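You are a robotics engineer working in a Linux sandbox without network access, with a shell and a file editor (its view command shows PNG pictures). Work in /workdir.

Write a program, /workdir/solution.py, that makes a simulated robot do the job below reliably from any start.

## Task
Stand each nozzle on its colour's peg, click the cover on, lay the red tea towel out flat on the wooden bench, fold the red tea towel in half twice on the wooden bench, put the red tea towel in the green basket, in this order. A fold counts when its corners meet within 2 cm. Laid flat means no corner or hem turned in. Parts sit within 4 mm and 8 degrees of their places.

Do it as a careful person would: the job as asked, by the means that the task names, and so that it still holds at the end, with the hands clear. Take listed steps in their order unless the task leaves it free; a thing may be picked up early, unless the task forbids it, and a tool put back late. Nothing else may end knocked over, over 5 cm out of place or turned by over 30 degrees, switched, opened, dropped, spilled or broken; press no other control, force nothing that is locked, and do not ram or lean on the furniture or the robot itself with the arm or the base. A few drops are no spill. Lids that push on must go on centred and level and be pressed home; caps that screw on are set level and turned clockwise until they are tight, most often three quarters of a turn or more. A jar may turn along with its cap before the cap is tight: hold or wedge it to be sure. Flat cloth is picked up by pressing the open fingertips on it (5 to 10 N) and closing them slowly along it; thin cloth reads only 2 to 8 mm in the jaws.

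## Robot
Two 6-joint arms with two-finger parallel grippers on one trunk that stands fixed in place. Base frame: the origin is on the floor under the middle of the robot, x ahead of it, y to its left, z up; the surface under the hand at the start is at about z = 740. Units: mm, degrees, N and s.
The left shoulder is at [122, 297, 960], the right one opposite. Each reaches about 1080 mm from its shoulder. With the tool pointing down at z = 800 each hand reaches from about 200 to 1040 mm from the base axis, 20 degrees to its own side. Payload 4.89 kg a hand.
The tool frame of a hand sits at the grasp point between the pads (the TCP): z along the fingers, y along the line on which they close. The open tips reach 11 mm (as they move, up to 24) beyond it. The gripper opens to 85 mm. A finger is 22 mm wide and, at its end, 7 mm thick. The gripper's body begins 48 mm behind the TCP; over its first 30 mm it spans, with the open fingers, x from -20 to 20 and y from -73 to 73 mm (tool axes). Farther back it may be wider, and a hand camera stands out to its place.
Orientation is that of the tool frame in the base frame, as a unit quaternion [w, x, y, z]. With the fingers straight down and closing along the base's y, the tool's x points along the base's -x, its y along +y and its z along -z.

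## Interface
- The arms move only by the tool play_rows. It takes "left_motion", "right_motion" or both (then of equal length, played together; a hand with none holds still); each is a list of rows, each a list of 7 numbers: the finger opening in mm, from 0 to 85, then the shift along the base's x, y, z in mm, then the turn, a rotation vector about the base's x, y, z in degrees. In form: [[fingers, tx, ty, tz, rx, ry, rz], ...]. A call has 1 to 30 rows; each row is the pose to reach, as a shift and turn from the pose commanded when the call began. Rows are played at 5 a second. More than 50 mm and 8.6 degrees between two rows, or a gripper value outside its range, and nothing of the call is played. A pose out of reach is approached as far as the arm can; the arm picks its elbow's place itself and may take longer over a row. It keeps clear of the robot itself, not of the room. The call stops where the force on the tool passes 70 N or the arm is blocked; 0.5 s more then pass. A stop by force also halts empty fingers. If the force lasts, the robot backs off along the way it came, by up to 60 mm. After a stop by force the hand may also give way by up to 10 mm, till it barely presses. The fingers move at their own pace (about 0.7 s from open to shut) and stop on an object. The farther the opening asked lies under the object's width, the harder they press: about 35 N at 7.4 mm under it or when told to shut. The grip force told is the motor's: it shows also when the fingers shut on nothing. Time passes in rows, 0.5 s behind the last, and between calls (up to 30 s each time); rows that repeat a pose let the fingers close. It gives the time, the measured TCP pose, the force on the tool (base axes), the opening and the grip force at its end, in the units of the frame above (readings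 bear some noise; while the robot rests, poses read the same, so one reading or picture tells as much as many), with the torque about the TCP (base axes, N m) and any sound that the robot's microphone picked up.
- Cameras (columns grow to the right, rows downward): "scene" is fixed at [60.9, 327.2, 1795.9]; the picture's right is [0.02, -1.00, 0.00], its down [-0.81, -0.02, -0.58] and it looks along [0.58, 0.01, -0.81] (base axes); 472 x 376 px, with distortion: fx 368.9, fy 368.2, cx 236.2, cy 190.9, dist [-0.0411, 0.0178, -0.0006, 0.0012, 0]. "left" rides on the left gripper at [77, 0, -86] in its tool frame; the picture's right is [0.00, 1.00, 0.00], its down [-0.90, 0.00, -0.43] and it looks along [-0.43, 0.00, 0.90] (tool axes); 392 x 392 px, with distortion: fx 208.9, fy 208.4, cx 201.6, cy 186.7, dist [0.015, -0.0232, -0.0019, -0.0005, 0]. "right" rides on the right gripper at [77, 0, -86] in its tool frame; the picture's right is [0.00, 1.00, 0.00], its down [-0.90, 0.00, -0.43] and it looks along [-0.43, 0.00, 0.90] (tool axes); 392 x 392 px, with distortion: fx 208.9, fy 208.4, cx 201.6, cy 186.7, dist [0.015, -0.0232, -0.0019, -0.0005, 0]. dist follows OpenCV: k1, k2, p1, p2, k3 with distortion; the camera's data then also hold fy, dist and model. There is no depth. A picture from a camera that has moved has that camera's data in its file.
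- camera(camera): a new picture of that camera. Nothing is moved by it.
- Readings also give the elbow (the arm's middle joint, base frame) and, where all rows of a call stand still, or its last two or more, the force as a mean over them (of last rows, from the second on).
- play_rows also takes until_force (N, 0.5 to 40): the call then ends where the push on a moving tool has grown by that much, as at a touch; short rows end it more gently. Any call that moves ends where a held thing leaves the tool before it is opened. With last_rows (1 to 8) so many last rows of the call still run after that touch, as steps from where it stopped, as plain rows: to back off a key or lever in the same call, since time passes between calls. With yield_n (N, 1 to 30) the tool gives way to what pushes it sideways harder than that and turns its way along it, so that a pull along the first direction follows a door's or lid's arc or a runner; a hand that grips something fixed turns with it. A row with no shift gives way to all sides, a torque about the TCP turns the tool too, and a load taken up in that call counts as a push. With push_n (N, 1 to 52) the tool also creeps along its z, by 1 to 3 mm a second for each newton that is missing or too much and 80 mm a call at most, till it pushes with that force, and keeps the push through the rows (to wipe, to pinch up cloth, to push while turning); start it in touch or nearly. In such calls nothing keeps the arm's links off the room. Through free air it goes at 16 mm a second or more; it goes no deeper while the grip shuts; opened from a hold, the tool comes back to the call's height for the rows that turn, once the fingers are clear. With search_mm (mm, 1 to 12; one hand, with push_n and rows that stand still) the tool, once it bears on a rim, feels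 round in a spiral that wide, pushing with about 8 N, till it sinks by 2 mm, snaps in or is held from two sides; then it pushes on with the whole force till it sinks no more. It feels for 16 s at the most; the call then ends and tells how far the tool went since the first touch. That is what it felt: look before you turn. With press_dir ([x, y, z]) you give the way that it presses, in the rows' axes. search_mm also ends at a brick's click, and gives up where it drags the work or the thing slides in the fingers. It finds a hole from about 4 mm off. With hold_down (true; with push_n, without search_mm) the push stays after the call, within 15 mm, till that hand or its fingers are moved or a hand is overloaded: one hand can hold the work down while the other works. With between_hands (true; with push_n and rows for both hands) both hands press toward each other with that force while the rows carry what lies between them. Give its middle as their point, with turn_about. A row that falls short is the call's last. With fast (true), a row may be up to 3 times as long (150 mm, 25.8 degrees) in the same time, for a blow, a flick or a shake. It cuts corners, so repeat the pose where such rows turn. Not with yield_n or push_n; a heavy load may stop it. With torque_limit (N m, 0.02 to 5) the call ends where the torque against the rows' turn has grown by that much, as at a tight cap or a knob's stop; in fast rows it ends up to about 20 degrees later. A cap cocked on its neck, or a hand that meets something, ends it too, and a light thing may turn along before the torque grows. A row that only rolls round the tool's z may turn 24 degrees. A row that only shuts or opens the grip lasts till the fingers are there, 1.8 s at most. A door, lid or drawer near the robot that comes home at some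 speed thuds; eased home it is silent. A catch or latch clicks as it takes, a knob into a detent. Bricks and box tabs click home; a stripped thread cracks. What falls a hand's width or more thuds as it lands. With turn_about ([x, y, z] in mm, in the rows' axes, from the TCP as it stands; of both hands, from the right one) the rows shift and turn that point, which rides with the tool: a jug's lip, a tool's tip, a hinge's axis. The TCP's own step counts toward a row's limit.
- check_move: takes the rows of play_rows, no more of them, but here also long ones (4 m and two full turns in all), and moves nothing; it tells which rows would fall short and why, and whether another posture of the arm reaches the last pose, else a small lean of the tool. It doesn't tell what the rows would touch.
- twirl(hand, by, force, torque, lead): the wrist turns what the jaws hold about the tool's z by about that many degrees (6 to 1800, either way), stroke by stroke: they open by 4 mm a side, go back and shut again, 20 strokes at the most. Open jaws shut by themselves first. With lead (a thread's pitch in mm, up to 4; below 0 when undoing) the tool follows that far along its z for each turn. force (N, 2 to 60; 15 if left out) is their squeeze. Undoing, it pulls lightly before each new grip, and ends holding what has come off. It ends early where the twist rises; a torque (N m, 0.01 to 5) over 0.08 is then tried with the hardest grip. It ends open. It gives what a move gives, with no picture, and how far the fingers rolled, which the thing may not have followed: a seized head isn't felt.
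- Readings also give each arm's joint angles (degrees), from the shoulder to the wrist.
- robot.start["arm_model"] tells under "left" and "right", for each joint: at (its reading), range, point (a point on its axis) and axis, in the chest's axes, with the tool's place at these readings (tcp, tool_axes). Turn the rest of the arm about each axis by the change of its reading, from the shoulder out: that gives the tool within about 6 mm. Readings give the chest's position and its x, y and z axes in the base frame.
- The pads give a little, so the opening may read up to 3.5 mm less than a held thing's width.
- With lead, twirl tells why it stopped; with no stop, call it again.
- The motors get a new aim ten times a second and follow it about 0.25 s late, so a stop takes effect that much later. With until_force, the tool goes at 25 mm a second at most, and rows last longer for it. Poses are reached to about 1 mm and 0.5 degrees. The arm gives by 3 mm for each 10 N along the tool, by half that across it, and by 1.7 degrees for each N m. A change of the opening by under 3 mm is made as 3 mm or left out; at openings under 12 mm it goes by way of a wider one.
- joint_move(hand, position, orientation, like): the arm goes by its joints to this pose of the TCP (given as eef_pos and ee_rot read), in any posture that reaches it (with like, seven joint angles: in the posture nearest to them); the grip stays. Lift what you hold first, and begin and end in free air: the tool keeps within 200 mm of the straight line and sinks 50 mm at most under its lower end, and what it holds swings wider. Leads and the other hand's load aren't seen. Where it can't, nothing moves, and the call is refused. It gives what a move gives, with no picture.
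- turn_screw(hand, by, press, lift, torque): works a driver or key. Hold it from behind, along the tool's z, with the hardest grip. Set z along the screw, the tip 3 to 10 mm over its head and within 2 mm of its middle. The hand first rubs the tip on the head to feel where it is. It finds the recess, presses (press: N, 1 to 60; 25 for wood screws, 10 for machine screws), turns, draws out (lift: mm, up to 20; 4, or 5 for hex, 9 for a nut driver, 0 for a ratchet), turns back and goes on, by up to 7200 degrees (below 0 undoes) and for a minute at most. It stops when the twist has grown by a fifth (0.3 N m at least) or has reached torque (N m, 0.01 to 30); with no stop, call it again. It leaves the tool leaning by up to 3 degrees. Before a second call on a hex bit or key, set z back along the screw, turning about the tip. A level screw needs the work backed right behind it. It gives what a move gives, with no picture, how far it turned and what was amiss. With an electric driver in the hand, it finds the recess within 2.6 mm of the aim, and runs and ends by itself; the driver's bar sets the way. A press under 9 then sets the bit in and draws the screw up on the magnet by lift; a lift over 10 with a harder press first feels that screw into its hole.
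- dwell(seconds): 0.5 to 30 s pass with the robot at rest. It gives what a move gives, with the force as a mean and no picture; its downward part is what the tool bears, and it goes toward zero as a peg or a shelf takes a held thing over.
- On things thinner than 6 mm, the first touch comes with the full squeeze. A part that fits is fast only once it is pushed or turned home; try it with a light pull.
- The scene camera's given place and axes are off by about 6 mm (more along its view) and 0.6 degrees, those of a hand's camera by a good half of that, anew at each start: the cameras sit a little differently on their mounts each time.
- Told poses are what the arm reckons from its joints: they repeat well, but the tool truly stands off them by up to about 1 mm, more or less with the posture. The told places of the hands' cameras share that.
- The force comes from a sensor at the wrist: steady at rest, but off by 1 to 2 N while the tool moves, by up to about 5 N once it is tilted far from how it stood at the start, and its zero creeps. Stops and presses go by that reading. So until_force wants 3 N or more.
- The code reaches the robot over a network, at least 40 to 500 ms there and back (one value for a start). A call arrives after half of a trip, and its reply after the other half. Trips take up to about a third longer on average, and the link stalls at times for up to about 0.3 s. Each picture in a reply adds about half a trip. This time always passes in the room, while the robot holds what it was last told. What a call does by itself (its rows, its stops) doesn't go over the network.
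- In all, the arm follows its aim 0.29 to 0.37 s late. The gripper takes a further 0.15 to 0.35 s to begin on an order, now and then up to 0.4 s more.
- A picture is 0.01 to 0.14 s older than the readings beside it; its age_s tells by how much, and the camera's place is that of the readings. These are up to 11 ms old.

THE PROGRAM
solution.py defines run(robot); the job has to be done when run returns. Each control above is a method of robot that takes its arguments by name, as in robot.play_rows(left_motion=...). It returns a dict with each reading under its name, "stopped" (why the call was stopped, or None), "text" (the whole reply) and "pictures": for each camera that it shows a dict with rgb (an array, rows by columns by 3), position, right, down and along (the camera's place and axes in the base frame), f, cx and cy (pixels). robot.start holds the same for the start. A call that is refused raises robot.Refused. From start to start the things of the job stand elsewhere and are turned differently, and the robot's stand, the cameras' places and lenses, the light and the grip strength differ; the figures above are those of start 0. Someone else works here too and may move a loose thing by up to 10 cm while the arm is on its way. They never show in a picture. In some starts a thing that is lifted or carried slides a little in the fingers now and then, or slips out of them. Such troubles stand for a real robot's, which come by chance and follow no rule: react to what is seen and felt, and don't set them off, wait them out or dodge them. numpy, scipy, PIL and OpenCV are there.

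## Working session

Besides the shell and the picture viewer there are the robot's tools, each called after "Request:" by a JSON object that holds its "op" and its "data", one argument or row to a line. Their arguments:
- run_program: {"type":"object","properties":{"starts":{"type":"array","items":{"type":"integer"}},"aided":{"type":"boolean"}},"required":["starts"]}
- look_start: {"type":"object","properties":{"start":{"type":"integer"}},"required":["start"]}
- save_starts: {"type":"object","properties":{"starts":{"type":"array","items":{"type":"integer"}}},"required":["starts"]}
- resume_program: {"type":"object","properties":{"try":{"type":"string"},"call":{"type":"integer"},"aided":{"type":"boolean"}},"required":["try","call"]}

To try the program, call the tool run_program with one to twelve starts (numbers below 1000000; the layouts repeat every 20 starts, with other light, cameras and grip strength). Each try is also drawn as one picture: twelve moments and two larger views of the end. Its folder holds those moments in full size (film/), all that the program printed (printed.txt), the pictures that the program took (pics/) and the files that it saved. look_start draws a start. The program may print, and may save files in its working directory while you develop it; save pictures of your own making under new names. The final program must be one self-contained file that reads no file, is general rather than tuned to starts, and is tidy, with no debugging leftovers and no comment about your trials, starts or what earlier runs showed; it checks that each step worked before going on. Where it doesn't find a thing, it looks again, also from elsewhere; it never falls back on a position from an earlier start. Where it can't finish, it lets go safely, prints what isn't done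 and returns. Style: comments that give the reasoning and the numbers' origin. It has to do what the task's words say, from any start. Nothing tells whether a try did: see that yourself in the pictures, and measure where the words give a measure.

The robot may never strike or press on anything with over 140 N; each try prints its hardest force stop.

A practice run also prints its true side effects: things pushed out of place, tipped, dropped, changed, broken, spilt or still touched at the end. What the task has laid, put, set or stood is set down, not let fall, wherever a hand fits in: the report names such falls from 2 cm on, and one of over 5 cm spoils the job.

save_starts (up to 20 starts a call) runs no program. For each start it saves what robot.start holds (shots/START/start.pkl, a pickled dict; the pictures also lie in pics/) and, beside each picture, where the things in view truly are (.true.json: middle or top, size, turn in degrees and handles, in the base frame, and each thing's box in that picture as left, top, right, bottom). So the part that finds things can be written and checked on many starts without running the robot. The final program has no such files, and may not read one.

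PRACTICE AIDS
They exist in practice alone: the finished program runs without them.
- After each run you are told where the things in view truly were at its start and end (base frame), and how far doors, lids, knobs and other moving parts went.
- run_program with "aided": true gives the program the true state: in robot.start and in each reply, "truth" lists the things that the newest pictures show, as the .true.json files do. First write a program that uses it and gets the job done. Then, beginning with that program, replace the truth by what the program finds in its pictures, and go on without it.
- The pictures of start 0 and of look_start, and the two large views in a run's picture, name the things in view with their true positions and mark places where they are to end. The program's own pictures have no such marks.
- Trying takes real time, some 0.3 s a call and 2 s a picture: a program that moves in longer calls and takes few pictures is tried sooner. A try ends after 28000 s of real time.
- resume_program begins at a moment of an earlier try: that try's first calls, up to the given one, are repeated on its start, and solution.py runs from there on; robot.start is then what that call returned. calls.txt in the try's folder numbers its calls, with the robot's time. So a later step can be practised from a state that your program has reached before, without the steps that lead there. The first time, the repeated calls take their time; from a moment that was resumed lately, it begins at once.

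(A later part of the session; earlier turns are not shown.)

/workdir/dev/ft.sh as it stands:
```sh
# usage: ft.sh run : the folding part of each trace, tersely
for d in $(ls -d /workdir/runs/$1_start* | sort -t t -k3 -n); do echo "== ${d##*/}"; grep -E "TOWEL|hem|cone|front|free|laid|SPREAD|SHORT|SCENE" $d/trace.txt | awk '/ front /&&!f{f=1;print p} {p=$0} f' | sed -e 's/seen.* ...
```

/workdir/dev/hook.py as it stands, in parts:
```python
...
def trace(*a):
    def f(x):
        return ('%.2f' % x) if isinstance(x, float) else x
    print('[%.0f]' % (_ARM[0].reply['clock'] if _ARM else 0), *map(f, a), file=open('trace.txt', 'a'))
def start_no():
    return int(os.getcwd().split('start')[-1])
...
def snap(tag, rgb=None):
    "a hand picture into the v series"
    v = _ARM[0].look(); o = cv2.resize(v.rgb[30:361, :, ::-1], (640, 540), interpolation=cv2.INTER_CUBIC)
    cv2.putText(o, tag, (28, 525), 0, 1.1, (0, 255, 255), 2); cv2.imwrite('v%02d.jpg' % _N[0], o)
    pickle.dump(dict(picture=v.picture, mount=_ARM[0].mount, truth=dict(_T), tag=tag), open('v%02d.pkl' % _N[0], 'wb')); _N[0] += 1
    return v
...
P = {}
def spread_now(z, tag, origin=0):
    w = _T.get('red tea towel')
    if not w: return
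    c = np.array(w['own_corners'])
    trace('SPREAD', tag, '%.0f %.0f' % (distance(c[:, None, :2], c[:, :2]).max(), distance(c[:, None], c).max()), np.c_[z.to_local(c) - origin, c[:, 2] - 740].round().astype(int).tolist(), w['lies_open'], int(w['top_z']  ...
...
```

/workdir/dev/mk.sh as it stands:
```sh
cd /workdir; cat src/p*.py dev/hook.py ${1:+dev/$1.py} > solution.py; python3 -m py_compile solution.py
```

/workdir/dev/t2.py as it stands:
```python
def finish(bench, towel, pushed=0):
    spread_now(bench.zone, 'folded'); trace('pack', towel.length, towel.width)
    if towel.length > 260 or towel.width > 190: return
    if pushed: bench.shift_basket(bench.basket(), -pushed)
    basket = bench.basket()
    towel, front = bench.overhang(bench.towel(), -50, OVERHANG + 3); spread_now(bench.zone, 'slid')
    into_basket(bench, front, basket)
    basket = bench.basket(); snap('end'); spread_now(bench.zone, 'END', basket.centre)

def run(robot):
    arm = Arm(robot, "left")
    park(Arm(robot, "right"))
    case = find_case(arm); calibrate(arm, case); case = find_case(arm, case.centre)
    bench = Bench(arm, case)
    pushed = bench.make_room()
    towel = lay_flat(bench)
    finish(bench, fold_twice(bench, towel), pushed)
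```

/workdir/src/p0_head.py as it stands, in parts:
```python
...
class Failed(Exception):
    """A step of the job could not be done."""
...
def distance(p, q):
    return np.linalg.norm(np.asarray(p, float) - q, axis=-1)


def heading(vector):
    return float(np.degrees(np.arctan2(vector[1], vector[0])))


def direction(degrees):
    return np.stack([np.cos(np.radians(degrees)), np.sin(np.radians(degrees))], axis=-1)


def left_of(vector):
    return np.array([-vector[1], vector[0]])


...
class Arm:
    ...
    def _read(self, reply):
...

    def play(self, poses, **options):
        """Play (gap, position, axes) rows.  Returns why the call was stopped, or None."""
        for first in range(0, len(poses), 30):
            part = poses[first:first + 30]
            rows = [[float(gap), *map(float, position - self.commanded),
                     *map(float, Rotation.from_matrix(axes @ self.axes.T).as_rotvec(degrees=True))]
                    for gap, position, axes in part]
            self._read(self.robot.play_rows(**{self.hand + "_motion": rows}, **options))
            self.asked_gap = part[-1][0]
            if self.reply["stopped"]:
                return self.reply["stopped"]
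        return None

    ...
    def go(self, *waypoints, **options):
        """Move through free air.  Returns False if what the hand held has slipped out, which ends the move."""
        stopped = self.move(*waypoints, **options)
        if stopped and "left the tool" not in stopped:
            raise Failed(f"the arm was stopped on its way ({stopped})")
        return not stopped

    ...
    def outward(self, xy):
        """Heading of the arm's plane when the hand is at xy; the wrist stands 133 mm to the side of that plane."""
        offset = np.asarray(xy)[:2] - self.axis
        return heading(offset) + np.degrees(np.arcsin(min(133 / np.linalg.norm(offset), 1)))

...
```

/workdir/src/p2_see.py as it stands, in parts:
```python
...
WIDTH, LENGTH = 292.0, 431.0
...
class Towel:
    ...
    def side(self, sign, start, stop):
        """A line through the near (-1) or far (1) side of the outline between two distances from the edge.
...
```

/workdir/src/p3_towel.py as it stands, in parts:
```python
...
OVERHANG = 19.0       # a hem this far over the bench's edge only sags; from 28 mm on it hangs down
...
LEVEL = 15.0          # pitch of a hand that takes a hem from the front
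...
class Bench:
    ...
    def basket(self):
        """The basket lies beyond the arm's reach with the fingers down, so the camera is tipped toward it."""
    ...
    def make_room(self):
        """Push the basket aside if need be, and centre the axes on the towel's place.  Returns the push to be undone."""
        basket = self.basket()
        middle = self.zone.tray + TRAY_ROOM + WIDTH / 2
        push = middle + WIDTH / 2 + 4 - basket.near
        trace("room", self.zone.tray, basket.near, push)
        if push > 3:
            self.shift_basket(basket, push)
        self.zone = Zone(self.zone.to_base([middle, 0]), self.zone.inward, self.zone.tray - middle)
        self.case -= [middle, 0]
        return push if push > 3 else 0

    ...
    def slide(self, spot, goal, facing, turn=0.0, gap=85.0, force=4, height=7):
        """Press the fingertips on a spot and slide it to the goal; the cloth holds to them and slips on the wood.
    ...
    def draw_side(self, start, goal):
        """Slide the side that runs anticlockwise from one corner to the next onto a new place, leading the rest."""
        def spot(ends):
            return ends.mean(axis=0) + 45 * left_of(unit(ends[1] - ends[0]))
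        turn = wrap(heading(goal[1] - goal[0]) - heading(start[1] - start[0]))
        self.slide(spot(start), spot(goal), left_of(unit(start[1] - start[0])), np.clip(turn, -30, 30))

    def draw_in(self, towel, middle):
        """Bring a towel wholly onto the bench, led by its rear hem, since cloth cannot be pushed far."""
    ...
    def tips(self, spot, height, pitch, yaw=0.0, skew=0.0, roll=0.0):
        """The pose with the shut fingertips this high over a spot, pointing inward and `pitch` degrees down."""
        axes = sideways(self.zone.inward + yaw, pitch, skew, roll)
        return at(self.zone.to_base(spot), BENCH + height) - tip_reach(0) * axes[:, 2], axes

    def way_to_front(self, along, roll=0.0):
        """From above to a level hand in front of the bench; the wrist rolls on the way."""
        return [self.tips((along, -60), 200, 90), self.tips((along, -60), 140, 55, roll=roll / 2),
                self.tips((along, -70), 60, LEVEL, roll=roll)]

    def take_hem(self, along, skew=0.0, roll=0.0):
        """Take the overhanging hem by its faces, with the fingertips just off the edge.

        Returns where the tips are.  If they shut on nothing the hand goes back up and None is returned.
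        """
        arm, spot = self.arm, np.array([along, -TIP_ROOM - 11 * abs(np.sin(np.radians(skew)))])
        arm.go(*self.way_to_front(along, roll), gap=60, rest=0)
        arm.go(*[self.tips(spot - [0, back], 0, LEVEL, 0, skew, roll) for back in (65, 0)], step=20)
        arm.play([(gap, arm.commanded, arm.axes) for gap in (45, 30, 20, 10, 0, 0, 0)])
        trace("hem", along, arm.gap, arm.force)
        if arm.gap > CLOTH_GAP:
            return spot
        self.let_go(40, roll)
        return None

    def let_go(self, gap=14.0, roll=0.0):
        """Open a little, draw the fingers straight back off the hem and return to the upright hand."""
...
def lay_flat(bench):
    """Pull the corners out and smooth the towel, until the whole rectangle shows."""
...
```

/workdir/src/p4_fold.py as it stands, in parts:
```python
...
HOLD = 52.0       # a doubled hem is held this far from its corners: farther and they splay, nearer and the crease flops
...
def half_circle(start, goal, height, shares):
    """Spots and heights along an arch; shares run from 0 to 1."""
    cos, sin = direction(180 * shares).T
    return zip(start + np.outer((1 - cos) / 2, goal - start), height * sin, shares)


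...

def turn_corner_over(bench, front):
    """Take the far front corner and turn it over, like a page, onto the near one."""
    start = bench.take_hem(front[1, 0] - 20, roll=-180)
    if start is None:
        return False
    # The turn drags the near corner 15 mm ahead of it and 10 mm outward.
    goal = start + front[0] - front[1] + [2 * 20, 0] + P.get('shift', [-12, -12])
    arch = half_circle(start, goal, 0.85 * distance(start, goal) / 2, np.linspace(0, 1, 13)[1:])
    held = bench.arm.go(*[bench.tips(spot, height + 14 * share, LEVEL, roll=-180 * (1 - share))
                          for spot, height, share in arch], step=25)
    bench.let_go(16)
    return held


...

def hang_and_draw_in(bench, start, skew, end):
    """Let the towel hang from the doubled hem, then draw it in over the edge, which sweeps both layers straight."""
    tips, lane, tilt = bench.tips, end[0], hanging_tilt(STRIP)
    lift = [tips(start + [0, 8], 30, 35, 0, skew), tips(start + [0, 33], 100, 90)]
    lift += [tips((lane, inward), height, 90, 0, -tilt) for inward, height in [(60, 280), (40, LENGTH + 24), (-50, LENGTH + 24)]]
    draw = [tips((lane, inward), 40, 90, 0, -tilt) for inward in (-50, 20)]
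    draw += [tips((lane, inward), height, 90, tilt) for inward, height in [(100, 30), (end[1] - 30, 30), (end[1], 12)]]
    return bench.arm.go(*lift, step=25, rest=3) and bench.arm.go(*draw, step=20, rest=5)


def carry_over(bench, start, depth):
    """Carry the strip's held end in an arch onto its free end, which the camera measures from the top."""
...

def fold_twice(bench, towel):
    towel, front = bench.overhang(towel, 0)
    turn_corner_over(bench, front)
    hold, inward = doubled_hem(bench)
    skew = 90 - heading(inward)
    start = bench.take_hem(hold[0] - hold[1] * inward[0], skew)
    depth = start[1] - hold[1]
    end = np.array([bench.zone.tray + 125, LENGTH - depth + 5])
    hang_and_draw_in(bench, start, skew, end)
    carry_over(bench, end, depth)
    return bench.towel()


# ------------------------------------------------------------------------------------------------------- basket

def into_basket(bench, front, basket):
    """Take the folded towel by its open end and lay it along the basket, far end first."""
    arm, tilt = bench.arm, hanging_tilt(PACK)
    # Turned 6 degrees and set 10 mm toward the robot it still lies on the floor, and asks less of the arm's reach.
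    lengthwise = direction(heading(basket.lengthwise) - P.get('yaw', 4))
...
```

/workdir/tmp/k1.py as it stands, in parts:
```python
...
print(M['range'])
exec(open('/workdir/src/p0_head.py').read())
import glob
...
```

```bash
cd /workdir; for s in 1 5; do head -2 runs/040_start$s/trace.txt | cut -c1-500; grep -v "^.*base" runs/040_start$s/trace.txt | cut -c1-330 | awk '{k=$0; sub(/^[^ ]* [^ ]* [^ ]* /,"",k); if(k==p) print $2,$3,"same"; else print; p=k}' | tr '\n' '|' | cut -c1-3000; echo; done
```

```text
[4] base [-513.4 -353.4]
[4] -150 -10 every row is in reach ['every row is in reach', 'truth']
[4] -150 -10 every row is in reach ['every row is in reach', 'truth']|[4] -150 -5 every row is in reach |-150 0 same|-120 -10 same|-120 -5 same|-120 0 same|-120 5 same|[4] -120 10 left hand would fall short: row 5, 6 (row 5: the arm would meet the robot's body; short by 8.0 mm and 0.0 degrees; another posture of the arm reaches the last pose) |[4] -120 15 left hand would fall short: row 4, 5, 6 (row 4: the arm would meet the robot's body; short by 10.0 mm and 3.0 degrees; another posture of the arm reaches the last pose) |[4] -90 -10 every row is in reach |-90 -5 same|-90 0 same|-90 5 same|-90 10 same|-90 15 same|[4] -90 20 left hand would fall short: row 4, 5, 6 (row 4: the arm would meet the robot's body; short by 13.0 mm and 4.0 degrees; another posture of the arm reaches the last pose) |[4] -40 -10 every row is in reach |-40 -5 same|-40 0 same|-40 5 same|-40 10 same|-40 15 same|-40 20 same|

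[4] base [-463.9 -353.4]
[4] -150 -10 every row is in reach ['every row is in reach', 'truth']
[4] -150 -10 every row is in reach ['every row is in reach', 'truth']|[4] -150 -5 every row is in reach |-120 -10 same|-120 -5 same|-120 0 same|-90 -10 same|-90 -5 same|-90 0 same|-90 5 same|-40 -10 same|-40 -5 same|-40 0 same|-40 5 same|-40 10 same|-40 15 same|[4] -40 20 left hand would fall short: row 4, 5, 6 (row 4: the arm would meet the robot's body; short by 13.0 mm and 4.0 degrees; another posture of the arm reaches the last pose) |
```

```bash
cd /workdir; for s in 1 5; do tail -n +2 runs/040_start$s/trace.txt | awk '{printf "%s/%s:%s ", $2,$3, ($4=="every"?"ok":"X")}'; echo; done; grep -h "base" runs/040_start5/trace.txt | sed -n 2,3p | cut -c1-400
```

```text
-150/-10:ok -150/-5:ok -150/0:ok -150/5:X -150/10:X -150/15:X -150/20:X -120/-10:ok -120/-5:ok -120/0:ok -120/5:ok -120/10:X -120/15:X -120/20:X -90/-10:ok -90/-5:ok -90/0:ok -90/5:ok -90/10:ok -90/15:ok -90/20:X -40/-10:ok -40/-5:ok -40/0:ok -40/5:ok -40/10:ok -40/15:ok -40/20:ok 
-150/-10:ok -150/-5:ok -150/0:X -150/5:X -150/10:X -150/15:X -150/20:X -120/-10:ok -120/-5:ok -120/0:ok -120/5:X -120/10:X -120/15:X -120/20:X -90/-10:ok -90/-5:ok -90/0:ok -90/5:ok -90/10:X -90/15:X -90/20:X -40/-10:ok -40/-5:ok -40/0:ok -40/5:ok -40/10:ok -40/15:ok -40/20:X 
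[4] -150 0 left hand would fall short: row 6 (row 6: the arm would meet the robot's body; short by 4.0 mm and 0.0 degrees; no clear posture reaches the last pose from here; it does with the tool turned by [-11.0, -11.0, 0.0] degrees about the base axes) 
[4] -150 5 left hand would fall short: row 5, 6 (row 5: the arm would meet the robot's body; short by 7.0 mm and 0.0 degrees; no clear posture reaches the last pose from here; it does with the tool turned by [-10.0, -11.0, 0.0] degrees about the base axes) 
```

```bash
cd /workdir; python3 - <<'E'
import re
p='src/p0_head.py'; s=open(p).read()
s=s.replace('''    def play(self, poses, **options):
        """Play (gap, position, axes) rows.  Returns why the call was stopped, or None."""
        for first in range(0, len(poses), 30):
            part = poses[first:first + 30]
            rows = [[float(gap), *map(float, position - self.commanded),
                     *map(float, Rotation.from_matrix(axes @ self.axes.T).as_rotvec(degrees=True))]
                    for gap, position, axes in part]
            self._read(self.robot.play_rows(**{self.hand + "_motion": rows}, **options))
''','''    def _motion(self, poses):
        return {self.hand + "_motion": [[float(gap), *map(float, position - self.commanded),
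                                         *map(float, Rotation.from_matrix(axes @ self.axes.T).as_rotvec(degrees=True))]
                                        for gap, position, axes in poses]}

    def can_go(self, *waypoints):
        """Whether the robot finds these poses within its reach and clear of its own body."""
        reply = self.robot.check_move(**self._motion([(self.asked_gap, *pose) for pose in waypoints]))
        return "fall short" not in reply["text"]

    def play(self, poses, **options):
        """Play (gap, position, axes) rows.  Returns why the call was stopped, or None."""
        for first in range(0, len(poses), 30):
            part = poses[first:first + 30]
            self._read(self.robot.play_rows(**self._motion(part), **options))
''')
open(p,'w').write(s)

p='src/p3_towel.py'; s=open(p).read()
s=s.replace("push = middle + WIDTH / 2 + 4 - basket.near","push = middle + WIDTH / 2 + 12 - basket.near")
s=s.replace('''    def take_hem(self''','''    def easy_skew(self, along, skew):
        """The skew nearest to the wanted one at which the wrist keeps 15 mm to spare from the robot's body."""
        for skew in np.arange(skew, -20, -4):
            if self.arm.can_go(*self.way_to_front(along), *[self.tips((along - 15, b), 0, LEVEL, 0, skew) for b in (-60, 10)]):
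                break
        return skew

    def take_hem(self''')
open(p,'w').write(s)

p='src/p4_fold.py'; s=open(p).read()
a=s.index('def turn_corner_over'); b=s.index('def hang_and_draw_in')
s=s[:a]+'''def far_corner_out(bench, towel):
    """Draw the far front corner out over the edge.  Returns the front corners, told from the rear ones.

    The near corner lags behind, which is as well: turning the far one over will drag it outward.
    """
    front = towel.corners[:2]
    for _ in range(4):
        lag = front[1, 1] + P.get('far', 17)
        if abs(lag) < 3:
            break
        if lag > 0:
            spot = front[1] + [-P.get('off', 80), 50]
            bench.slide(spot, spot - [0, lag + 2], np.array([0, 1]))
        else:
            bench.draw_side(towel.corners[2:], towel.corners[2:] - [0, lag - 2])
        towel = bench.towel()
        front = np.column_stack([towel.corners[:2, 0], towel.corners[:1:-1, 1] - (LENGTH - 1) * towel.lengthwise[1]])
    trace("front", front.ravel())
    return front


def turn_corner_over(bench, front):
    """Take the far front corner and turn it over, like a page, onto the near one."""
    skew = bench.easy_skew(front[0, 0], 4)
    start = bench.take_hem(front[1, 0] - 20, roll=-180)
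    if start is None:
        return False
    # The turn drags the near corner 15 mm ahead of it and 10 mm outward.
    goal = start + front[0] - front[1] + [2 * 20, 0] + P.get('shift', [-16, -10])
    arch = half_circle(start, goal, 0.85 * distance(start, goal) / 2, np.linspace(0, 1, 13)[1:])
    held = bench.arm.go(*[bench.tips(spot, height + 14 * share, LEVEL, skew * share, roll=-180 * (1 - share))
                          for spot, height, share in arch], step=25)
    trace("turned", skew, goal, held, bench.arm.gap)
    if P.get('peek'): snap('turned'); spread_now(bench.zone, 'held')
    bench.let_go(16)
    return held


def doubled_hem(bench):
    """Slide the half-turned towel until its hem stands out as it should.  Returns the place to hold and its direction.

    The front corners droop, so they are told from the near side and the rear hem, which still lie flat.
    """
    for _ in range(3):
        towel = bench.towel()
        foot, inward = towel.side(-1, 90, 370)
        across, reach = (towel.outline - foot) @ -left_of(inward), (towel.outline - foot) @ inward
        rear = foot + inward * (np.median(reach[(abs(across - 40) < 25) & (reach > 300)]) - 1.5)
        hold = rear - LENGTH * inward - HOLD * left_of(inward)
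        trace("cone", rear, inward * 57.3, hold, across[reach < 40].min())
        lag = hold[1] + OVERHANG
        if -4 < lag < 3:
            break
        spot = hold + 50 * inward + 10 * -left_of(inward) if lag > 0 else rear - 70 * inward - 60 * left_of(inward)
        bench.slide(spot, spot - inward * (lag + 3 * np.sign(lag)), -left_of(inward), gap=50)
    return hold, inward


'''+s[b:]
s=s.replace('''def hang_and_draw_in(bench, start, skew, end):''','''def hang_and_draw_in(bench, start, skew, askew, end):''')
s=s.replace('''    lift = [tips(start + [0, 8], 30, 35, 0, skew), tips(start + [0, 33], 100, 90)]
    lift += [tips((lane, inward), height, 90, 0, -tilt)''','''    lift = [tips(start + [0, 8], 30, 35, 0, skew), tips(start + [0, 33], 100, 90, 0, askew)]
    lift += [tips((lane, inward), height, 90, 0, askew - tilt)''')
s=s.replace("draw = [tips((lane, inward), 40, 90, 0, -tilt)","draw = [tips((lane, inward), 40, 90, 0, askew - tilt)")
a=s.index('def fold_twice'); b=s.index('# ------------------------------------------------------------------------------------------------------- basket')
s=s[:a]+'''def fold_twice(bench, towel):
    front = far_corner_out(bench, bench.draw_in(towel, 0))
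    if not turn_corner_over(bench, front):
        raise Failed("page turn")
    hold, inward = doubled_hem(bench)
    along, square = hold[0] - hold[1] * inward[0], 90 - heading(inward)
    skew = bench.easy_skew(along, square)
    start = bench.take_hem(along, skew)
    if start is None:
        raise Failed("hem")
    depth = start[1] - hold[1]
    trace("hem skew", skew, square, depth)
    end = np.array([bench.zone.tray + 125, LENGTH - depth + 5])
    hang_and_draw_in(bench, start, skew, skew - square, end)
    carry_over(bench, end, depth)
    return bench.towel()


'''+s[b:]
open(p,'w').write(s)
p='dev/t2.py'; s=open(p).read()
s=s.replace("    towel = lay_flat(bench)\n","    towel = lay_flat(bench)\n    P.update(peek=1, off=[80, 110][start_no() % 2])\n")
open(p,'w').write(s)
E
sh dev/mk.sh t2
```

```text
(no output)
```

Request:
{"op": "run_program", "data": {
  "starts": [0,1,2,5,9,11,13,16],
  "aided": true
}}

```text
start 0: the program ran to its end; ended at 328 s after 124 calls; force stops 0; side effects: none; picture: runs/041_start0/film.png
truly, at the start (base frame, mm): red piping nozzle middle [477.0, 197.0, 766.0], turned -135.0 degrees; orange piping nozzle middle [368.0, 222.0, 766.0], turned -135.0 degrees; yellow piping nozzle middle [544.0, 130.0, 766.0], turned -135.0 degrees; green piping nozzle middle [410.0, 264.0, 766.0], turned -135.0 degrees; blue piping nozzle middle [502.0, 88.0, 766.0], turned -135.0 degrees; purple piping nozzle middle [435.0, 155.0, 766.0], turned -135.0 degrees; case cover middle [504.0, 334.0, 784.0], turned -135.0 degrees; red tea towel middle [741.0, 460.0, 759.0], its own corners [[838.0, 461.0, 741.0], [822.0, 387.0, 741.0], [622.0, 502.0, 741.0], [749.0, 606.0, 741.0]], 26% lying open; wooden bench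 top [890.0, 327.0, 740.0], turned -135.0 degrees; towel basket top [979.0, 673.0, 744.0], turned -162.0 degrees; nozzle leaflet middle [830.0, -63.0, 873.0], turned -139.0 degrees; nozzle tray middle [511.0, 231.0, 746.0], turned -135.0 degrees; nozzle case middle [614.0, 224.0, 765.0], turned -135.0 degrees
truly, at the end (base frame, mm): red piping nozzle middle [477.0, 197.0, 766.0], turned -135.0 degrees; orange piping nozzle middle [368.0, 222.0, 766.0], turned -135.0 degrees; yellow piping nozzle middle [544.0, 130.0, 766.0], turned -135.0 degrees; green piping nozzle middle [410.0, 264.0, 766.0], turned -135.0 degrees; blue piping nozzle middle [502.0, 88.0, 766.0], turned -135.0 degrees; purple piping nozzle middle [435.0, 155.0, 766.0], turned -135.0 degrees; case cover middle [504.0, 334.0, 784.0], turned -135.0 degrees; red tea towel middle [968.0, 674.0, 750.0], its own corners [[864.0, 744.0, 745.0], [872.0, 749.0, 747.0], [874.0, 748.0, 748.0], [869.0, 735.0, 760.0]], 24% lying open; wooden bench top [890.0, 327.0, 740.0], turned -135.0 degrees; towel basket top [980.0, 673.0, 744.0], turned -162.0 degrees; green basket middle [980.0, 673.0, 760.0], turned -162.0 degrees
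truly, parts that move: door lever turns from 0 (shut) to 40 (open) degrees: -0 at the start, -0 to -0 on the way, -0 at the end

start 1: the program crashed; ended at 51 s after 33 calls; force stops 0; side effects: none; picture: runs/041_start1/film.png
truly, at the start (base frame, mm): red piping nozzle middle [548.0, 127.0, 766.0], turned -135.0 degrees; orange piping nozzle middle [438.0, 151.0, 766.0], turned -135.0 degrees; yellow piping nozzle middle [615.0, 59.0, 766.0], turned -135.0 degrees; green piping nozzle middle [481.0, 194.0, 766.0], turned -135.0 degrees; blue piping nozzle middle [573.0, 17.0, 766.0], turned -135.0 degrees; purple piping nozzle middle [506.0, 84.0, 766.0], turned -135.0 degrees; case cover middle [575.0, 264.0, 784.0], turned -135.0 degrees; red tea towel middle [812.0, 389.0, 759.0], its own corners [[909.0, 390.0, 741.0], [893.0, 317.0, 741.0], [693.0, 431.0, 741.0], [820.0, 535.0, 741.0]], 26% lying open; wooden bench top [960.0, 256.0, 740.0], turned -135.0 degrees; towel basket top [1059.0, 611.0, 744.0], turned -147.0 degrees; nozzle case middle [685.0, 153.0, 765.0], turned -135.0 degrees; nozzle tray middle [582.0, 161.0, 746.0], turned -135.0 degrees
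truly, at the end (base frame, mm): red piping nozzle middle [548.0, 127.0, 766.0], turned -135.0 degrees; orange piping nozzle middle [438.0, 151.0, 766.0], turned -135.0 degrees; yellow piping nozzle middle [615.0, 59.0, 766.0], turned -135.0 degrees; green piping nozzle middle [481.0, 194.0, 766.0], turned -135.0 degrees; blue piping nozzle middle [573.0, 17.0, 766.0], turned -135.0 degrees; purple piping nozzle middle [506.0, 84.0, 766.0], turned -135.0 degrees; case cover middle [575.0, 264.0, 784.0], turned -135.0 degrees; red tea towel middle [812.0, 389.0, 759.0], its own corners [[909.0, 390.0, 741.0], [893.0, 317.0, 741.0], [693.0, 431.0, 741.0], [820.0, 535.0, 741.0]], 26% lying open; wooden bench top [960.0, 256.0, 740.0], turned -135.0 degrees; towel basket top [1059.0, 611.0, 744.0], turned -147.0 degrees; nozzle case middle [685.0, 153.0, 765.0], turned -135.0 degrees
Traceback (most recent call last):
  File "solution.py", line 1373, in run
    bench = Bench(arm, case)
  File "solution.py", line 864, in __init__
    self.zone = self.find_edge(case.centre)
                ~~~~~~~~~~~~~~^^^^^^^^^^^^^
  File "solution.py", line 886, in find_edge
    raise Failed("the towel and the bench's edge were not found")
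<run_path>.Failed: the towel and the bench's edge were not found

start 2: the program ran to its end; ended at 333 s after 136 calls; force stops 0; side effects: none; picture: runs/041_start2/film.png
truly, at the start (base frame, mm): red piping nozzle middle [477.0, 339.0, 766.0], turned -135.0 degrees; orange piping nozzle middle [368.0, 363.0, 766.0], turned -135.0 degrees; yellow piping nozzle middle [544.0, 272.0, 766.0], turned -135.0 degrees; green piping nozzle middle [410.0, 406.0, 766.0], turned -135.0 degrees; blue piping nozzle middle [502.0, 229.0, 766.0], turned -135.0 degrees; purple piping nozzle middle [435.0, 296.0, 766.0], turned -135.0 degrees; case cover middle [504.0, 476.0, 784.0], turned -135.0 degrees; red tea towel middle [741.0, 601.0, 759.0], its own corners [[838.0, 602.0, 741.0], [822.0, 529.0, 741.0], [622.0, 643.0, 741.0], [749.0, 747.0, 741.0]], 26% lying open; wooden bench top [890.0, 468.0, 740.0], turned -135.0 degrees; towel basket top [915.0, 792.0, 744.0], turned -145.0 degrees; nozzle tray middle [511.0, 373.0, 746.0], turned -135.0 degrees; nozzle case middle [614.0, 366.0, 765.0], turned -135.0 degrees; nozzle leaflet middle [868.0, 74.0, 873.0], turned -138.0 degrees
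truly, at the end (base frame, mm): red piping nozzle middle [477.0, 339.0, 766.0], turned -135.0 degrees; orange piping nozzle middle [368.0, 363.0, 766.0], turned -135.0 degrees; yellow piping nozzle middle [544.0, 272.0, 766.0], turned -135.0 degrees; green piping nozzle middle [410.0, 406.0, 766.0], turned -135.0 degrees; blue piping nozzle middle [502.0, 229.0, 766.0], turned -135.0 degrees; purple piping nozzle middle [435.0, 296.0, 766.0], turned -135.0 degrees; case cover middle [504.0, 476.0, 784.0], turned -135.0 degrees; red tea towel middle [898.0, 786.0, 749.0], its own corners [[826.0, 860.0, 745.0], [791.0, 830.0, 748.0], [776.0, 827.0, 747.0], [833.0, 861.0, 759.0]], 24% lying open; wooden bench top [890.0, 468.0, 740.0], turned -135.0 degrees; towel basket top [916.0, 793.0, 744.0], turned -145.0 degrees; green basket middle [916.0, 793.0, 760.0], turned -145.0 degrees

start 5: the program ran to its end; ended at 309 s after 133 calls; force stops 0; side effects: none; picture: runs/041_start5/film.png
truly, at the start (base frame, mm): red piping nozzle middle [513.0, 91.0, 766.0], turned -135.0 degrees; orange piping nozzle middle [403.0, 116.0, 766.0], turned -135.0 degrees; yellow piping nozzle middle [580.0, 24.0, 766.0], turned -135.0 degrees; green piping nozzle middle [445.0, 158.0, 766.0], turned -135.0 degrees; blue piping nozzle middle [537.0, -18.0, 766.0], turned -135.0 degrees; purple piping nozzle middle [470.0, 49.0, 766.0], turned -135.0 degrees; case cover middle [540.0, 228.0, 784.0], turned -135.0 degrees; red tea towel middle [777.0, 354.0, 759.0], its own corners [[874.0, 355.0, 741.0], [857.0, 281.0, 741.0], [657.0, 396.0, 741.0], [785.0, 500.0, 741.0]], 26% lying open; wooden bench top [925.0, 221.0, 740.0], turned -135.0 degrees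; towel basket top [989.0, 544.0, 744.0], turned -133.0 degrees; nozzle case middle [650.0, 118.0, 765.0], turned -135.0 degrees; nozzle tray middle [547.0, 125.0, 746.0], turned -135.0 degrees; nozzle leaflet middle [896.0, -212.0, 873.0], turned -135.0 degrees
truly, at the end (base frame, mm): red piping nozzle middle [513.0, 91.0, 766.0], turned -135.0 degrees; orange piping nozzle middle [403.0, 116.0, 766.0], turned -135.0 degrees; yellow piping nozzle middle [580.0, 24.0, 766.0], turned -135.0 degrees; green piping nozzle middle [445.0, 158.0, 766.0], turned -135.0 degrees; blue piping nozzle middle [537.0, -18.0, 766.0], turned -135.0 degrees; purple piping nozzle middle [470.0, 49.0, 766.0], turned -135.0 degrees; case cover middle [540.0, 228.0, 784.0], turned -135.0 degrees; red tea towel middle [974.0, 545.0, 749.0], its own corners [[846.0, 551.0, 745.0], [848.0, 551.0, 747.0], [861.0, 550.0, 749.0], [863.0, 549.0, 759.0]], 26% lying open; wooden bench top [925.0, 221.0, 740.0], turned -135.0 degrees; towel basket top [989.0, 544.0, 744.0], turned -133.0 degrees; green basket middle [989.0, 544.0, 760.0], turned -133.0 degrees

start 9: the program ran to its end; ended at 290 s after 122 calls; force stops 0; side effects: none; picture: runs/041_start9/film.png
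truly, at the start (base frame, mm): red piping nozzle middle [477.0, 197.0, 766.0], turned -135.0 degrees; orange piping nozzle middle [368.0, 222.0, 766.0], turned -135.0 degrees; yellow piping nozzle middle [544.0, 130.0, 766.0], turned -135.0 degrees; green piping nozzle middle [410.0, 264.0, 766.0], turned -135.0 degrees; blue piping nozzle middle [502.0, 88.0, 766.0], turned -135.0 degrees; purple piping nozzle middle [435.0, 155.0, 766.0], turned -135.0 degrees; case cover middle [504.0, 334.0, 784.0], turned -135.0 degrees; red tea towel middle [741.0, 460.0, 759.0], its own corners [[838.0, 461.0, 741.0], [822.0, 387.0, 741.0], [622.0, 502.0, 741.0], [749.0, 606.0, 741.0]], 26% lying open; wooden bench top [890.0, 327.0, 740.0], turned -135.0 degrees; towel basket top [987.0, 697.0, 744.0], turned -111.0 degrees; nozzle leaflet middle [840.0, -81.0, 873.0], turned -138.0 degrees; nozzle case middle [614.0, 224.0, 765.0], turned -135.0 degrees; nozzle tray middle [511.0, 231.0, 746.0], turned -135.0 degrees
truly, at the end (base frame, mm): red piping nozzle middle [477.0, 197.0, 766.0], turned -135.0 degrees; orange piping nozzle middle [368.0, 222.0, 766.0], turned -135.0 degrees; yellow piping nozzle middle [544.0, 130.0, 766.0], turned -135.0 degrees; green piping nozzle middle [410.0, 264.0, 766.0], turned -135.0 degrees; blue piping nozzle middle [502.0, 88.0, 766.0], turned -135.0 degrees; purple piping nozzle middle [435.0, 155.0, 766.0], turned -135.0 degrees; case cover middle [499.0, 298.0, 784.0], turned -135.0 degrees; red tea towel middle [968.0, 691.0, 752.0], its own corners [[862.0, 682.0, 745.0], [846.0, 678.0, 747.0], [860.0, 658.0, 768.0], [867.0, 712.0, 754.0]], 23% lying open; wooden bench top [890.0, 327.0, 740.0], turned -135.0 degrees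; towel basket top [987.0, 697.0, 744.0], turned -111.0 degrees

start 11: the program crashed; ended at 425 s after 176 calls; force stops 0; side effects: none; picture: runs/041_start11/film.png
truly, at the start (base frame, mm): red piping nozzle middle [583.0, 233.0, 766.0], turned -135.0 degrees; orange piping nozzle middle [474.0, 257.0, 766.0], turned -135.0 degrees; yellow piping nozzle middle [651.0, 165.0, 766.0], turned -135.0 degrees; green piping nozzle middle [516.0, 300.0, 766.0], turned -135.0 degrees; blue piping nozzle middle [608.0, 123.0, 766.0], turned -135.0 degrees; purple piping nozzle middle [541.0, 190.0, 766.0], turned -135.0 degrees; case cover middle [610.0, 370.0, 784.0], turned -135.0 degrees; red tea towel middle [846.0, 495.0, 759.0], its own corners [[944.0, 497.0, 741.0], [928.0, 422.0, 741.0], [731.0, 543.0, 741.0], [847.0, 643.0, 741.0]], 26% lying open; wooden bench top [996.0, 362.0, 740.0], turned -135.0 degrees; towel basket top [1039.0, 665.0, 744.0], turned -111.0 degrees; nozzle tray middle [617.0, 267.0, 746.0], turned -135.0 degrees; nozzle case middle [721.0, 260.0, 765.0], turned -135.0 degrees
truly, at the end (base frame, mm): red piping nozzle middle [583.0, 233.0, 766.0], turned -135.0 degrees; orange piping nozzle middle [474.0, 257.0, 766.0], turned -135.0 degrees; yellow piping nozzle middle [651.0, 165.0, 766.0], turned -135.0 degrees; green piping nozzle middle [516.0, 300.0, 766.0], turned -135.0 degrees; blue piping nozzle middle [608.0, 123.0, 766.0], turned -135.0 degrees; purple piping nozzle middle [541.0, 190.0, 766.0], turned -135.0 degrees; case cover middle [610.0, 370.0, 784.0], turned -135.0 degrees; red tea towel middle [1070.0, 638.0, 763.0], its own corners [[932.0, 707.0, 748.0], [1060.0, 590.0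, 746.0], [934.0, 622.0, 758.0], [1146.0, 560.0, 754.0]], 23% lying open; wooden bench top [996.0, 362.0, 740.0], turned -135.0 degrees; towel basket top [1038.0, 665.0, 744.0], turned -111.0 degrees; green basket middle [1038.0, 665.0, 760.0], turned -111.0 degrees
Traceback (most recent call last):
  File "solution.py", line 1377, in run
    finish(bench, fold_twice(bench, towel), pushed)
    ~~~~~~^^^^^^^^^^^^^^^^^^^^^^^^^^^^^^^^^^^^^^^^^
  File "solution.py", line 1367, in finish
    basket = bench.basket(); snap('end'); spread_now(bench.zone, 'END', basket.centre)
  File "solution.py", line 904, in basket
    raise Failed("the basket was not found")
<run_path>.Failed: the basket was not found

start 13: the program ran to its end; ended at 306 s after 122 calls; force stops 0; side effects: none; picture: runs/041_start13/film.png
truly, at the start (base frame, mm): red piping nozzle middle [513.0, 303.0, 766.0], turned -135.0 degrees; orange piping nozzle middle [403.0, 328.0, 766.0], turned -135.0 degrees; yellow piping nozzle middle [580.0, 236.0, 766.0], turned -135.0 degrees; green piping nozzle middle [445.0, 371.0, 766.0], turned -135.0 degrees; blue piping nozzle middle [537.0, 194.0, 766.0], turned -135.0 degrees; purple piping nozzle middle [470.0, 261.0, 766.0], turned -135.0 degrees; case cover middle [540.0, 441.0, 784.0], turned -135.0 degrees; red tea towel middle [777.0, 566.0, 759.0], its own corners [[874.0, 567.0, 741.0], [857.0, 493.0, 741.0], [657.0, 608.0, 741.0], [785.0, 712.0, 741.0]], 26% lying open; wooden bench top [925.0, 433.0, 740.0], turned -135.0 degrees; towel basket top [1006.0, 792.0, 744.0], turned -139.0 degrees; nozzle leaflet middle [853.0, 34.0, 873.0], turned -138.0 degrees; nozzle tray middle [547.0, 337.0, 746.0], turned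 -135.0 degrees; nozzle case middle [650.0, 330.0, 765.0], turned -135.0 degrees
truly, at the end (base frame, mm): red piping nozzle middle [513.0, 303.0, 766.0], turned -135.0 degrees; orange piping nozzle middle [403.0, 328.0, 766.0], turned -135.0 degrees; yellow piping nozzle middle [580.0, 236.0, 766.0], turned -135.0 degrees; green piping nozzle middle [445.0, 371.0, 766.0], turned -135.0 degrees; blue piping nozzle middle [537.0, 194.0, 766.0], turned -135.0 degrees; purple piping nozzle middle [470.0, 261.0, 766.0], turned -135.0 degrees; case cover middle [540.0, 441.0, 784.0], turned -135.0 degrees; red tea towel middle [1000.0, 791.0, 749.0], its own corners [[874.0, 788.0, 745.0], [877.0, 817.0, 745.0], [879.0, 815.0, 748.0], [878.0, 810.0, 757.0]], 27% lying open; wooden bench top [925.0, 433.0, 740.0], turned -135.0 degrees; towel basket top [1006.0, 792.0, 744.0], turned -139.0 degrees; green basket middle [1006.0, 792.0, 760.0], turned -139.0 degrees

start 16: the program ran to its end; ended at 314 s after 134 calls; force stops 0; side effects: none; picture: runs/041_start16/film.png
truly, at the start (base frame, mm): red piping nozzle middle [548.0, 268.0, 766.0], turned -135.0 degrees; orange piping nozzle middle [438.0, 293.0, 766.0], turned -135.0 degrees; yellow piping nozzle middle [615.0, 201.0, 766.0], turned -135.0 degrees; green piping nozzle middle [481.0, 335.0, 766.0], turned -135.0 degrees; blue piping nozzle middle [573.0, 158.0, 766.0], turned -135.0 degrees; purple piping nozzle middle [506.0, 226.0, 766.0], turned -135.0 degrees; case cover middle [575.0, 405.0, 784.0], turned -135.0 degrees; red tea towel middle [812.0, 530.0, 759.0], its own corners [[909.0, 532.0, 741.0], [893.0, 458.0, 741.0], [693.0, 573.0, 741.0], [820.0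, 677.0, 741.0]], 26% lying open; wooden bench top [960.0, 397.0, 740.0], turned -135.0 degrees; towel basket top [1008.0, 721.0, 744.0], turned -119.0 degrees; nozzle leaflet middle [919.0, 23.0, 873.0], turned -136.0 degrees; nozzle tray middle [582.0, 302.0, 746.0], turned -135.0 degrees
truly, at the end (base frame, mm): red piping nozzle middle [548.0, 268.0, 766.0], turned -135.0 degrees; orange piping nozzle middle [438.0, 293.0, 766.0], turned -135.0 degrees; yellow piping nozzle middle [615.0, 201.0, 766.0], turned -135.0 degrees; green piping nozzle middle [481.0, 335.0, 766.0], turned -135.0 degrees; blue piping nozzle middle [573.0, 158.0, 766.0], turned -135.0 degrees; purple piping nozzle middle [506.0, 226.0, 766.0], turned -135.0 degrees; case cover middle [575.0, 405.0, 784.0], turned -135.0 degrees; red tea towel middle [1000.0, 729.0, 750.0], its own corners [[868.0, 711.0, 745.0], [882.0, 740.0, 746.0], [894.0, 727.0, 747.0], [877.0, 696.0, 755.0]], 27% lying open; wooden bench top [960.0, 397.0, 740.0], turned -135.0 degrees; towel basket top [1008.0, 721.0, 744.0], turned -119.0 degrees; green basket middle [1008.0, 721.0, 760.0], turned -119.0 degrees
```

```bash
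cd /workdir; sed -i 's/TOWEL|hem|cone/TOWEL|turned|hem|cone/' dev/ft.sh; sh dev/ft.sh 041 "SCENE|laid|finish|draw_in|overhang|hem [-0-9]" 130; echo; cut -c1-200 runs/041_start1/trace.txt | head -30
```

```text
== 041_start0
TOWEL 7 far_corne [[151,414],[-136,416],[-148,-16],[143,-14]] [1,1,-7,-8] 0.99 7 
front [-142.5 -16. 141.5 -15. ]
turned 4 [-138.5 -13. ] True 2.10
SPREAD held 435 436 [[141,257,1],[-107,404,1],[-165,-19,-14],[-163,-27,20]] 0.60 31
TOWEL 9 doubled_h [[141,257],[-107,404],[-165,-18],[-153,-32]] [1,1,-15,4] 0.60 30 
cone [-115.3 399.7] [ 7.1 56.9] [-116.8 -34.4] 4.56
TOWEL 10 doubled_h [[142,264],[-102,416],[-169,-13],[-162,-19]] [1,1,-3,14] 0.60 30 
cone [-112.6 412.3] [ 7.3 56.8] [-115.8 -21.8] 1.25
hem skew 7.30 7.30 18.38
TOWEL 11 fold_twic [[-127,18],[-119,18],[-125,230],[-110,252]] [1,3,195,194] 0.26 203 
free end [-123.6 0. ] [ 2.4 57.3] 130.62 15.33
TOWEL 12 fold_twic [[-127,18],[-119,18],[-121,17],[-126,22]] [1,3,6,19] 0.23 42 
SPREAD folded 8 18 [[-127,18,1],[-119,18,3],[-121,17,6],[-126,22,19]] 0.23 42
front [-115.5 -21.3 19.5 -24.4] [213.3 204.3]
SPREAD slid 10 21 [[-117,-17,-7],[-110,-19,-2],[-110,-23,0],[-118,-16,14]] 0.23 36
SPREAD END 14 19 [[-35,-135,5],[-26,-133,7],[-25,-131,8],[-38,-125,20]] 0.24 38
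== 041_start1
== 041_start2
TOWEL 8 far_corne [[153,415],[-135,426],[-155,-7],[139,-18]] [2,1,4,-6] 0.98 8 
front [-155.6 -7.5 135.4 -16.8]
turned 4 [-151.6 -2.6] True 1.90
SPREAD held 436 437 [[140,272,2],[-111,416,1],[-167,-12,-8],[-169,-16,31]] 0.61 31
TOWEL 10 doubled_h [[140,272],[-111,416],[-167,-13],[-166,-24]] [2,1,-7,20] 0.61 30 
cone [-121. 410.6] [ 6.3 57. ] [-116.7 -23.5] -3.92
TOWEL 11 doubled_h [[141,273],[-109,420],[-167,-11],[-168,-20]] [2,1,-2,22] 0.61 31 
cone [-119.1 414.5] [ 6.4 56.9] [-115.9 -19.6] -5.60
hem skew 6.45 6.45 16.38
TOWEL 12 fold_twic [[-81,10],[-129,18],[-120,238],[-43,239]] [1,10,194,186] 0.25 200 
free end [-132.9 0. ] [ 4.6 57.1] 126.86 14.12
TOWEL 13 fold_twic [[-81,10],[-129,17],[-143,4],[-86,8]] [1,3,1,23] 0.24 34 
SPREAD folded 62 62 [[-81,10,1],[-129,17,3],[-143,4,1],[-86,8,23]] 0.24 34
front [-109.4 -24.1 17.3 -24.7] [212.7 226.5]
SPREAD slid 62 62 [[-49,-8,1],[-97,-10,3],[-109,-24,0],[-51,-12,17]] 0.24 27
SPREAD END 66 67 [[-15,-110,5],[-61,-114,8],[-74,-123,7],[-9,-106,19]] 0.24 30
== 041_start5
TOWEL 10 far_corne [[165,412],[-127,418],[-146,-12],[145,-14]] [1,1,-6,-13] 0.98 8 
front [-143.9 -11.3 150.2 -17.8]
turned -4 [-139.9 -5.4] True 1.90
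SPREAD held 427 427 [[151,266,1],[-99,406,1],[-161,-17,-12],[-158,-14,20]] 0.61 29
TOWEL 12 doubled_h [[151,266],[-99,406],[-161,-15],[-148,-23]] [1,1,-14,14] 0.61 30 
cone [-103.9 405.1] [ 8.6 56.7] [-117.1 -28.8] 5.09
TOWEL 13 doubled_h [[152,267],[-95,416],[-163,-12],[-154,-12]] [1,1,-6,15] 0.62 30 
cone [-101.5 414.6] [ 8.9 56.6] [-116.8 -19.3] 2.99
hem skew -3.10 8.90 16.70
TOWEL 14 fold_twic [[-124,21],[-121,24],[-113,215],[-114,239]] [1,3,191,188] 0.28 203 
free end [-123.4 0. ] [ 3.9 57.2] 139.32 16.49
TOWEL 15 fold_twic [[-124,21],[-122,23],[-108,24],[-112,26]] [1,3,4,14] 0.25 32 
SPREAD folded 16 18 [[-124,21,1],[-122,23,3],[-108,24,4],[-112,26,14]] 0.25 32
front [-120.2 -24.6 23.8 -21.1] [204.3 209.5]
SPREAD slid 16 24 [[-120,-21,-9],[-119,-21,-1],[-105,-21,0],[-108,-21,11]] 0.25 32
SPREAD END 17 22 [[-98,-107,5],[-96,-105,7],[-88,-95,9],[-87,-93,19]] 0.26 38
== 041_start9
TOWEL 8 far_corne [[151,413],[-138,410],[-141,-22],[151,-11]] [1,1,-9,-11] 0.98 7 
front [-140.5 -21.1 154.6 -17.8]
turned 4 [-136.5 -15.3] True 2.00
SPREAD held 428 428 [[146,272,1],[-112,400,1],[-155,-15,-27],[-155,-25,18]] 0.62 29
TOWEL 10 doubled_h [[146,272],[-112,400],[-156,-13],[-112,-34]] [1,1,-28,-18] 0.61 28 
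cone [-118.4 397.9] [ 5.9 57. ] [-111.4 -36.2] 3.80
TOWEL 11 doubled_h [[148,280],[-107,417],[-161,-14],[-112,-25]] [1,1,-7,8] 0.62 28 
cone [-115.2 413.6] [ 6.6 56.9] [-113.2 -20.5] 2.66
hem skew 6.62 6.62 17.24
TOWEL 12 fold_twic [[-92,19],[-91,2],[-85,193],[-66,222]] [1,1,174,202] 0.26 202 
free end [-116.1 0. ] [ 6.4 56.9] 130.21 5.66
TOWEL 13 fold_twic [[-92,19],[-91,2],[-100,18],[-58,5]] [1,1,6,12] 0.23 35 
SPREAD folded 44 44 [[-92,19,1],[-91,2,1],[-100,18,6],[-58,5,12]] 0.23 35
front [-120.2 -24.6 19.8 -27.6] [206.1 211.9]
SPREAD slid 51 51 [[-94,-18,-8],[-88,-36,-8],[-105,-22,7],[-55,-31,8]] 0.22 31
SPREAD END 54 56 [[-98,-79,5],[-112,-88,7],[-117,-64,28],[-73,-97,14]] 0.23 31
== 041_start11
TOWEL 14 far_corne [[143,412],[-147,396],[-131,-9],[157,-17]] [1,1,-25,-6] 0.96 9 
front [-134.4 -33. 154.9 -17.5]
turned 4 [-130.4 -27.5] True 2.00
SPREAD held 421 421 [[137,262,1],[-116,371,1],[-179,-3,-42],[-156,-41,20]] 0.61 27
TOWEL 16 doubled_h [[137,262],[-116,371],[-179,-2],[-157,-30]] [1,1,-42,-16] 0.60 24 
cone [-114.2 372.4] [ 9.5 56.5] [-134.3 -61.3] -0.96
TOWEL 17 doubled_h [[145,294],[-106,415],[-185,-10],[-158,7]] [1,1,-1,13] 0.64 23 
cone [-105.7 415. ] [10.4 56.3] [-133.1 -18.3] -1.99
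hem skew 10.50 10.50 14.27
TOWEL 18 fold_twic [[-23,-38],[-102,3],[-82,203],[-117,245]] [-33,1,192,1] 0.34 200 
free end [-103.2 0. ] [-0.2 57.3] 132.31 -7.15
TOWEL 19 fold_twic [[-25,-35],[-102,-4],[-95,-6],[-117,187]] [-41,1,12,17] 0.28 30 
SPREAD folded 240 247 [[-25,-35,-41],[-102,-4,1],[-95,-6,12],[-117,187,17]] 0.28 30
front [-103.9 -43. 3.3 -34.3] [211.2 271.2]
SPREAD slid 258 261 [[-10,-27,-21],[-106,-13,0],[-94,-17,8],[-186,163,18]] 0.29 26
== 041_start13
TOWEL 8 far_corne [[147,415],[-144,398],[-131,-14],[158,-12]] [1,1,-27,-14] 0.96 7 
front [-133.4 -33. 162.7 -17.2]
turned 4 [-129.4 -27.8] True 2.00
SPREAD held 430 430 [[146,266,1],[-115,390,1],[-147,-15,-34],[-146,-38,17]] 0.62 30
TOWEL 10 doubled_h [[146,266],[-115,390],[-148,-12],[-114,-45]] [1,1,-36,-22] 0.60 30 
cone [-118.1 387.7] [ 5.3 57.1] [-106.3 -46.3] 5.58
TOWEL 11 doubled_h [[148,285],[-109,417],[-153,-9],[-129,-27]] [1,1,-9,20] 0.63 31 
cone [-115.8 414.2] [ 5.6 57. ] [-106.5 -19.8] 2.54
hem skew 5.65 5.65 16.71
TOWEL 12 fold_twic [[-134,19],[-110,6],[-116,230],[-114,244]] [1,1,186,195] 0.30 198 
free end [-134.2 0. ] [ 5.5 57. ] 149.92 4.93
TOWEL 13 fold_twic [[-134,19],[-110,6],[-117,19],[-118,6]] [1,1,19,26] 0.26 26 
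SPREAD folded 28 33 [[-134,19,1],[-110,6,1],[-117,19,19],[-118,6,26]] 0.26 26
front [-118.9 -25.1 24.2 -27.8] [223.9 208.2]
SPREAD slid 28 28 [[-136,1,1],[-112,-14,0],[-114,-15,2],[-118,-19,12]] 0.26 23
SPREAD END 29 29 [[-98,-89,5],[-75,-108,5],[-75,-105,8],[-79,-102,17]] 0.27 30
== 041_start16
TOWEL 9 far_corne [[162,414],[-131,431],[-150,6],[139,-15]] [1,1,10,-11] 0.98 10 
front [-150.8 -0.7 132.9 -18.8]
turned 4 [-146.8 6.1] True 1.60
SPREAD held 433 434 [[146,277,1],[-104,424,1],[-167,-1,8],[-162,-5,34]] 0.61 34
TOWEL 11 doubled_h [[146,277],[-104,424],[-169,-3],[-159,-15]] [1,1,2,20] 0.61 30 
cone [-107.6 419.6] [ 7.7 56.8] [-113.7 -14.4] -3.96
TOWEL 12 doubled_h [[144,275],[-104,419],[-170,-9],[-156,-22]] [1,1,1,19] 0.61 29 
cone [-108.1 414.3] [ 7.7 56.8] [-114.2 -19.8] -5.16
hem skew 7.68 7.68 16.34
TOWEL 13 fold_twic [[-143,19],[-113,18],[-129,213],[-69,231]] [1,3,190,158] 0.30 202 
free end [-141. 0.] [ 3. 57.2] 156.18 17.45
TOWEL 14 fold_twic [[-143,18],[-114,17],[-121,33],[-148,42]] [1,2,2,28] 0.28 33 
SPREAD folded 43 50 [[-143,18,1],[-114,17,2],[-121,33,2],[-148,42,28]] 0.28 33
front [-138.5 -22.2 34.4 -27.4] [204.2 195.3]
SPREAD slid 43 47 [[-126,-25,-13],[-96,-25,-9],[-101,-14,0],[-138,-16,11]] 0.28 28
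SPREAD END 44 45 [[-106,-93,5],[-75,-103,6],[-76,-85,7],[-110,-76,15]] 0.27 37

[18] calibration [ 2.2  1.6 -0.4 -0.   0.1  0.1] 4 0.10 [685.2 152.5] [38.9 39.  38.9 39.  38.9 38.9]
[25] TOWEL 0 __init__ [[123, 65], [111, 138], [-95, 36], [26, -75]] [1, 1, 1, 1] 0.26 60 seen 0.236 230 196 [[-96, 27], [37, -57], [134, 76], [77, 173]]
[27] edge 0.05 -296.00 313.50
[29] TOWEL 1 __init__ [[18, 492], [-29, 550], [-156, 358], [4, 322]] [1, 1, 1, 1] 0.26 60 seen 0.248 232 187 [[-162, 357], [9, 326], [13, 539], [-85, 570]]
[32] edge 0.05 -296.00 315.00
[38] TOWEL 2 __init__ [[329, 41], [319, 115], [110, 18], [228, -96]] [1, 1, 1, 1] 0.26 60 seen 0.186 229 171 [[114, 27], [217, -68], [335, 90], [287, 152]]
[40] edge 0.05 -296.00 313.50
[48] TOWEL 3 __init__ [[183, 560], [130, 613], [22, 410], [185, 390]] [1, 1, 1, 1] 0.26 60 seen 0.245 205 198 [[19, 411], [190, 396], [190, 597], [60, 597]]
[50] edge 0.05 -292.00 315.00
```

```bash
cd /workdir; python3 dev/zoom.py 1.5 -210 20 -60 140 4 041/0/8 041/0/9 041/0/10 041/0/11 041/2/9 041/2/10 041/2/11 041/2/12 041/16/10 041/16/11 041/16/12 041/16/13
```

```text
(1035, 1200, 3)
```

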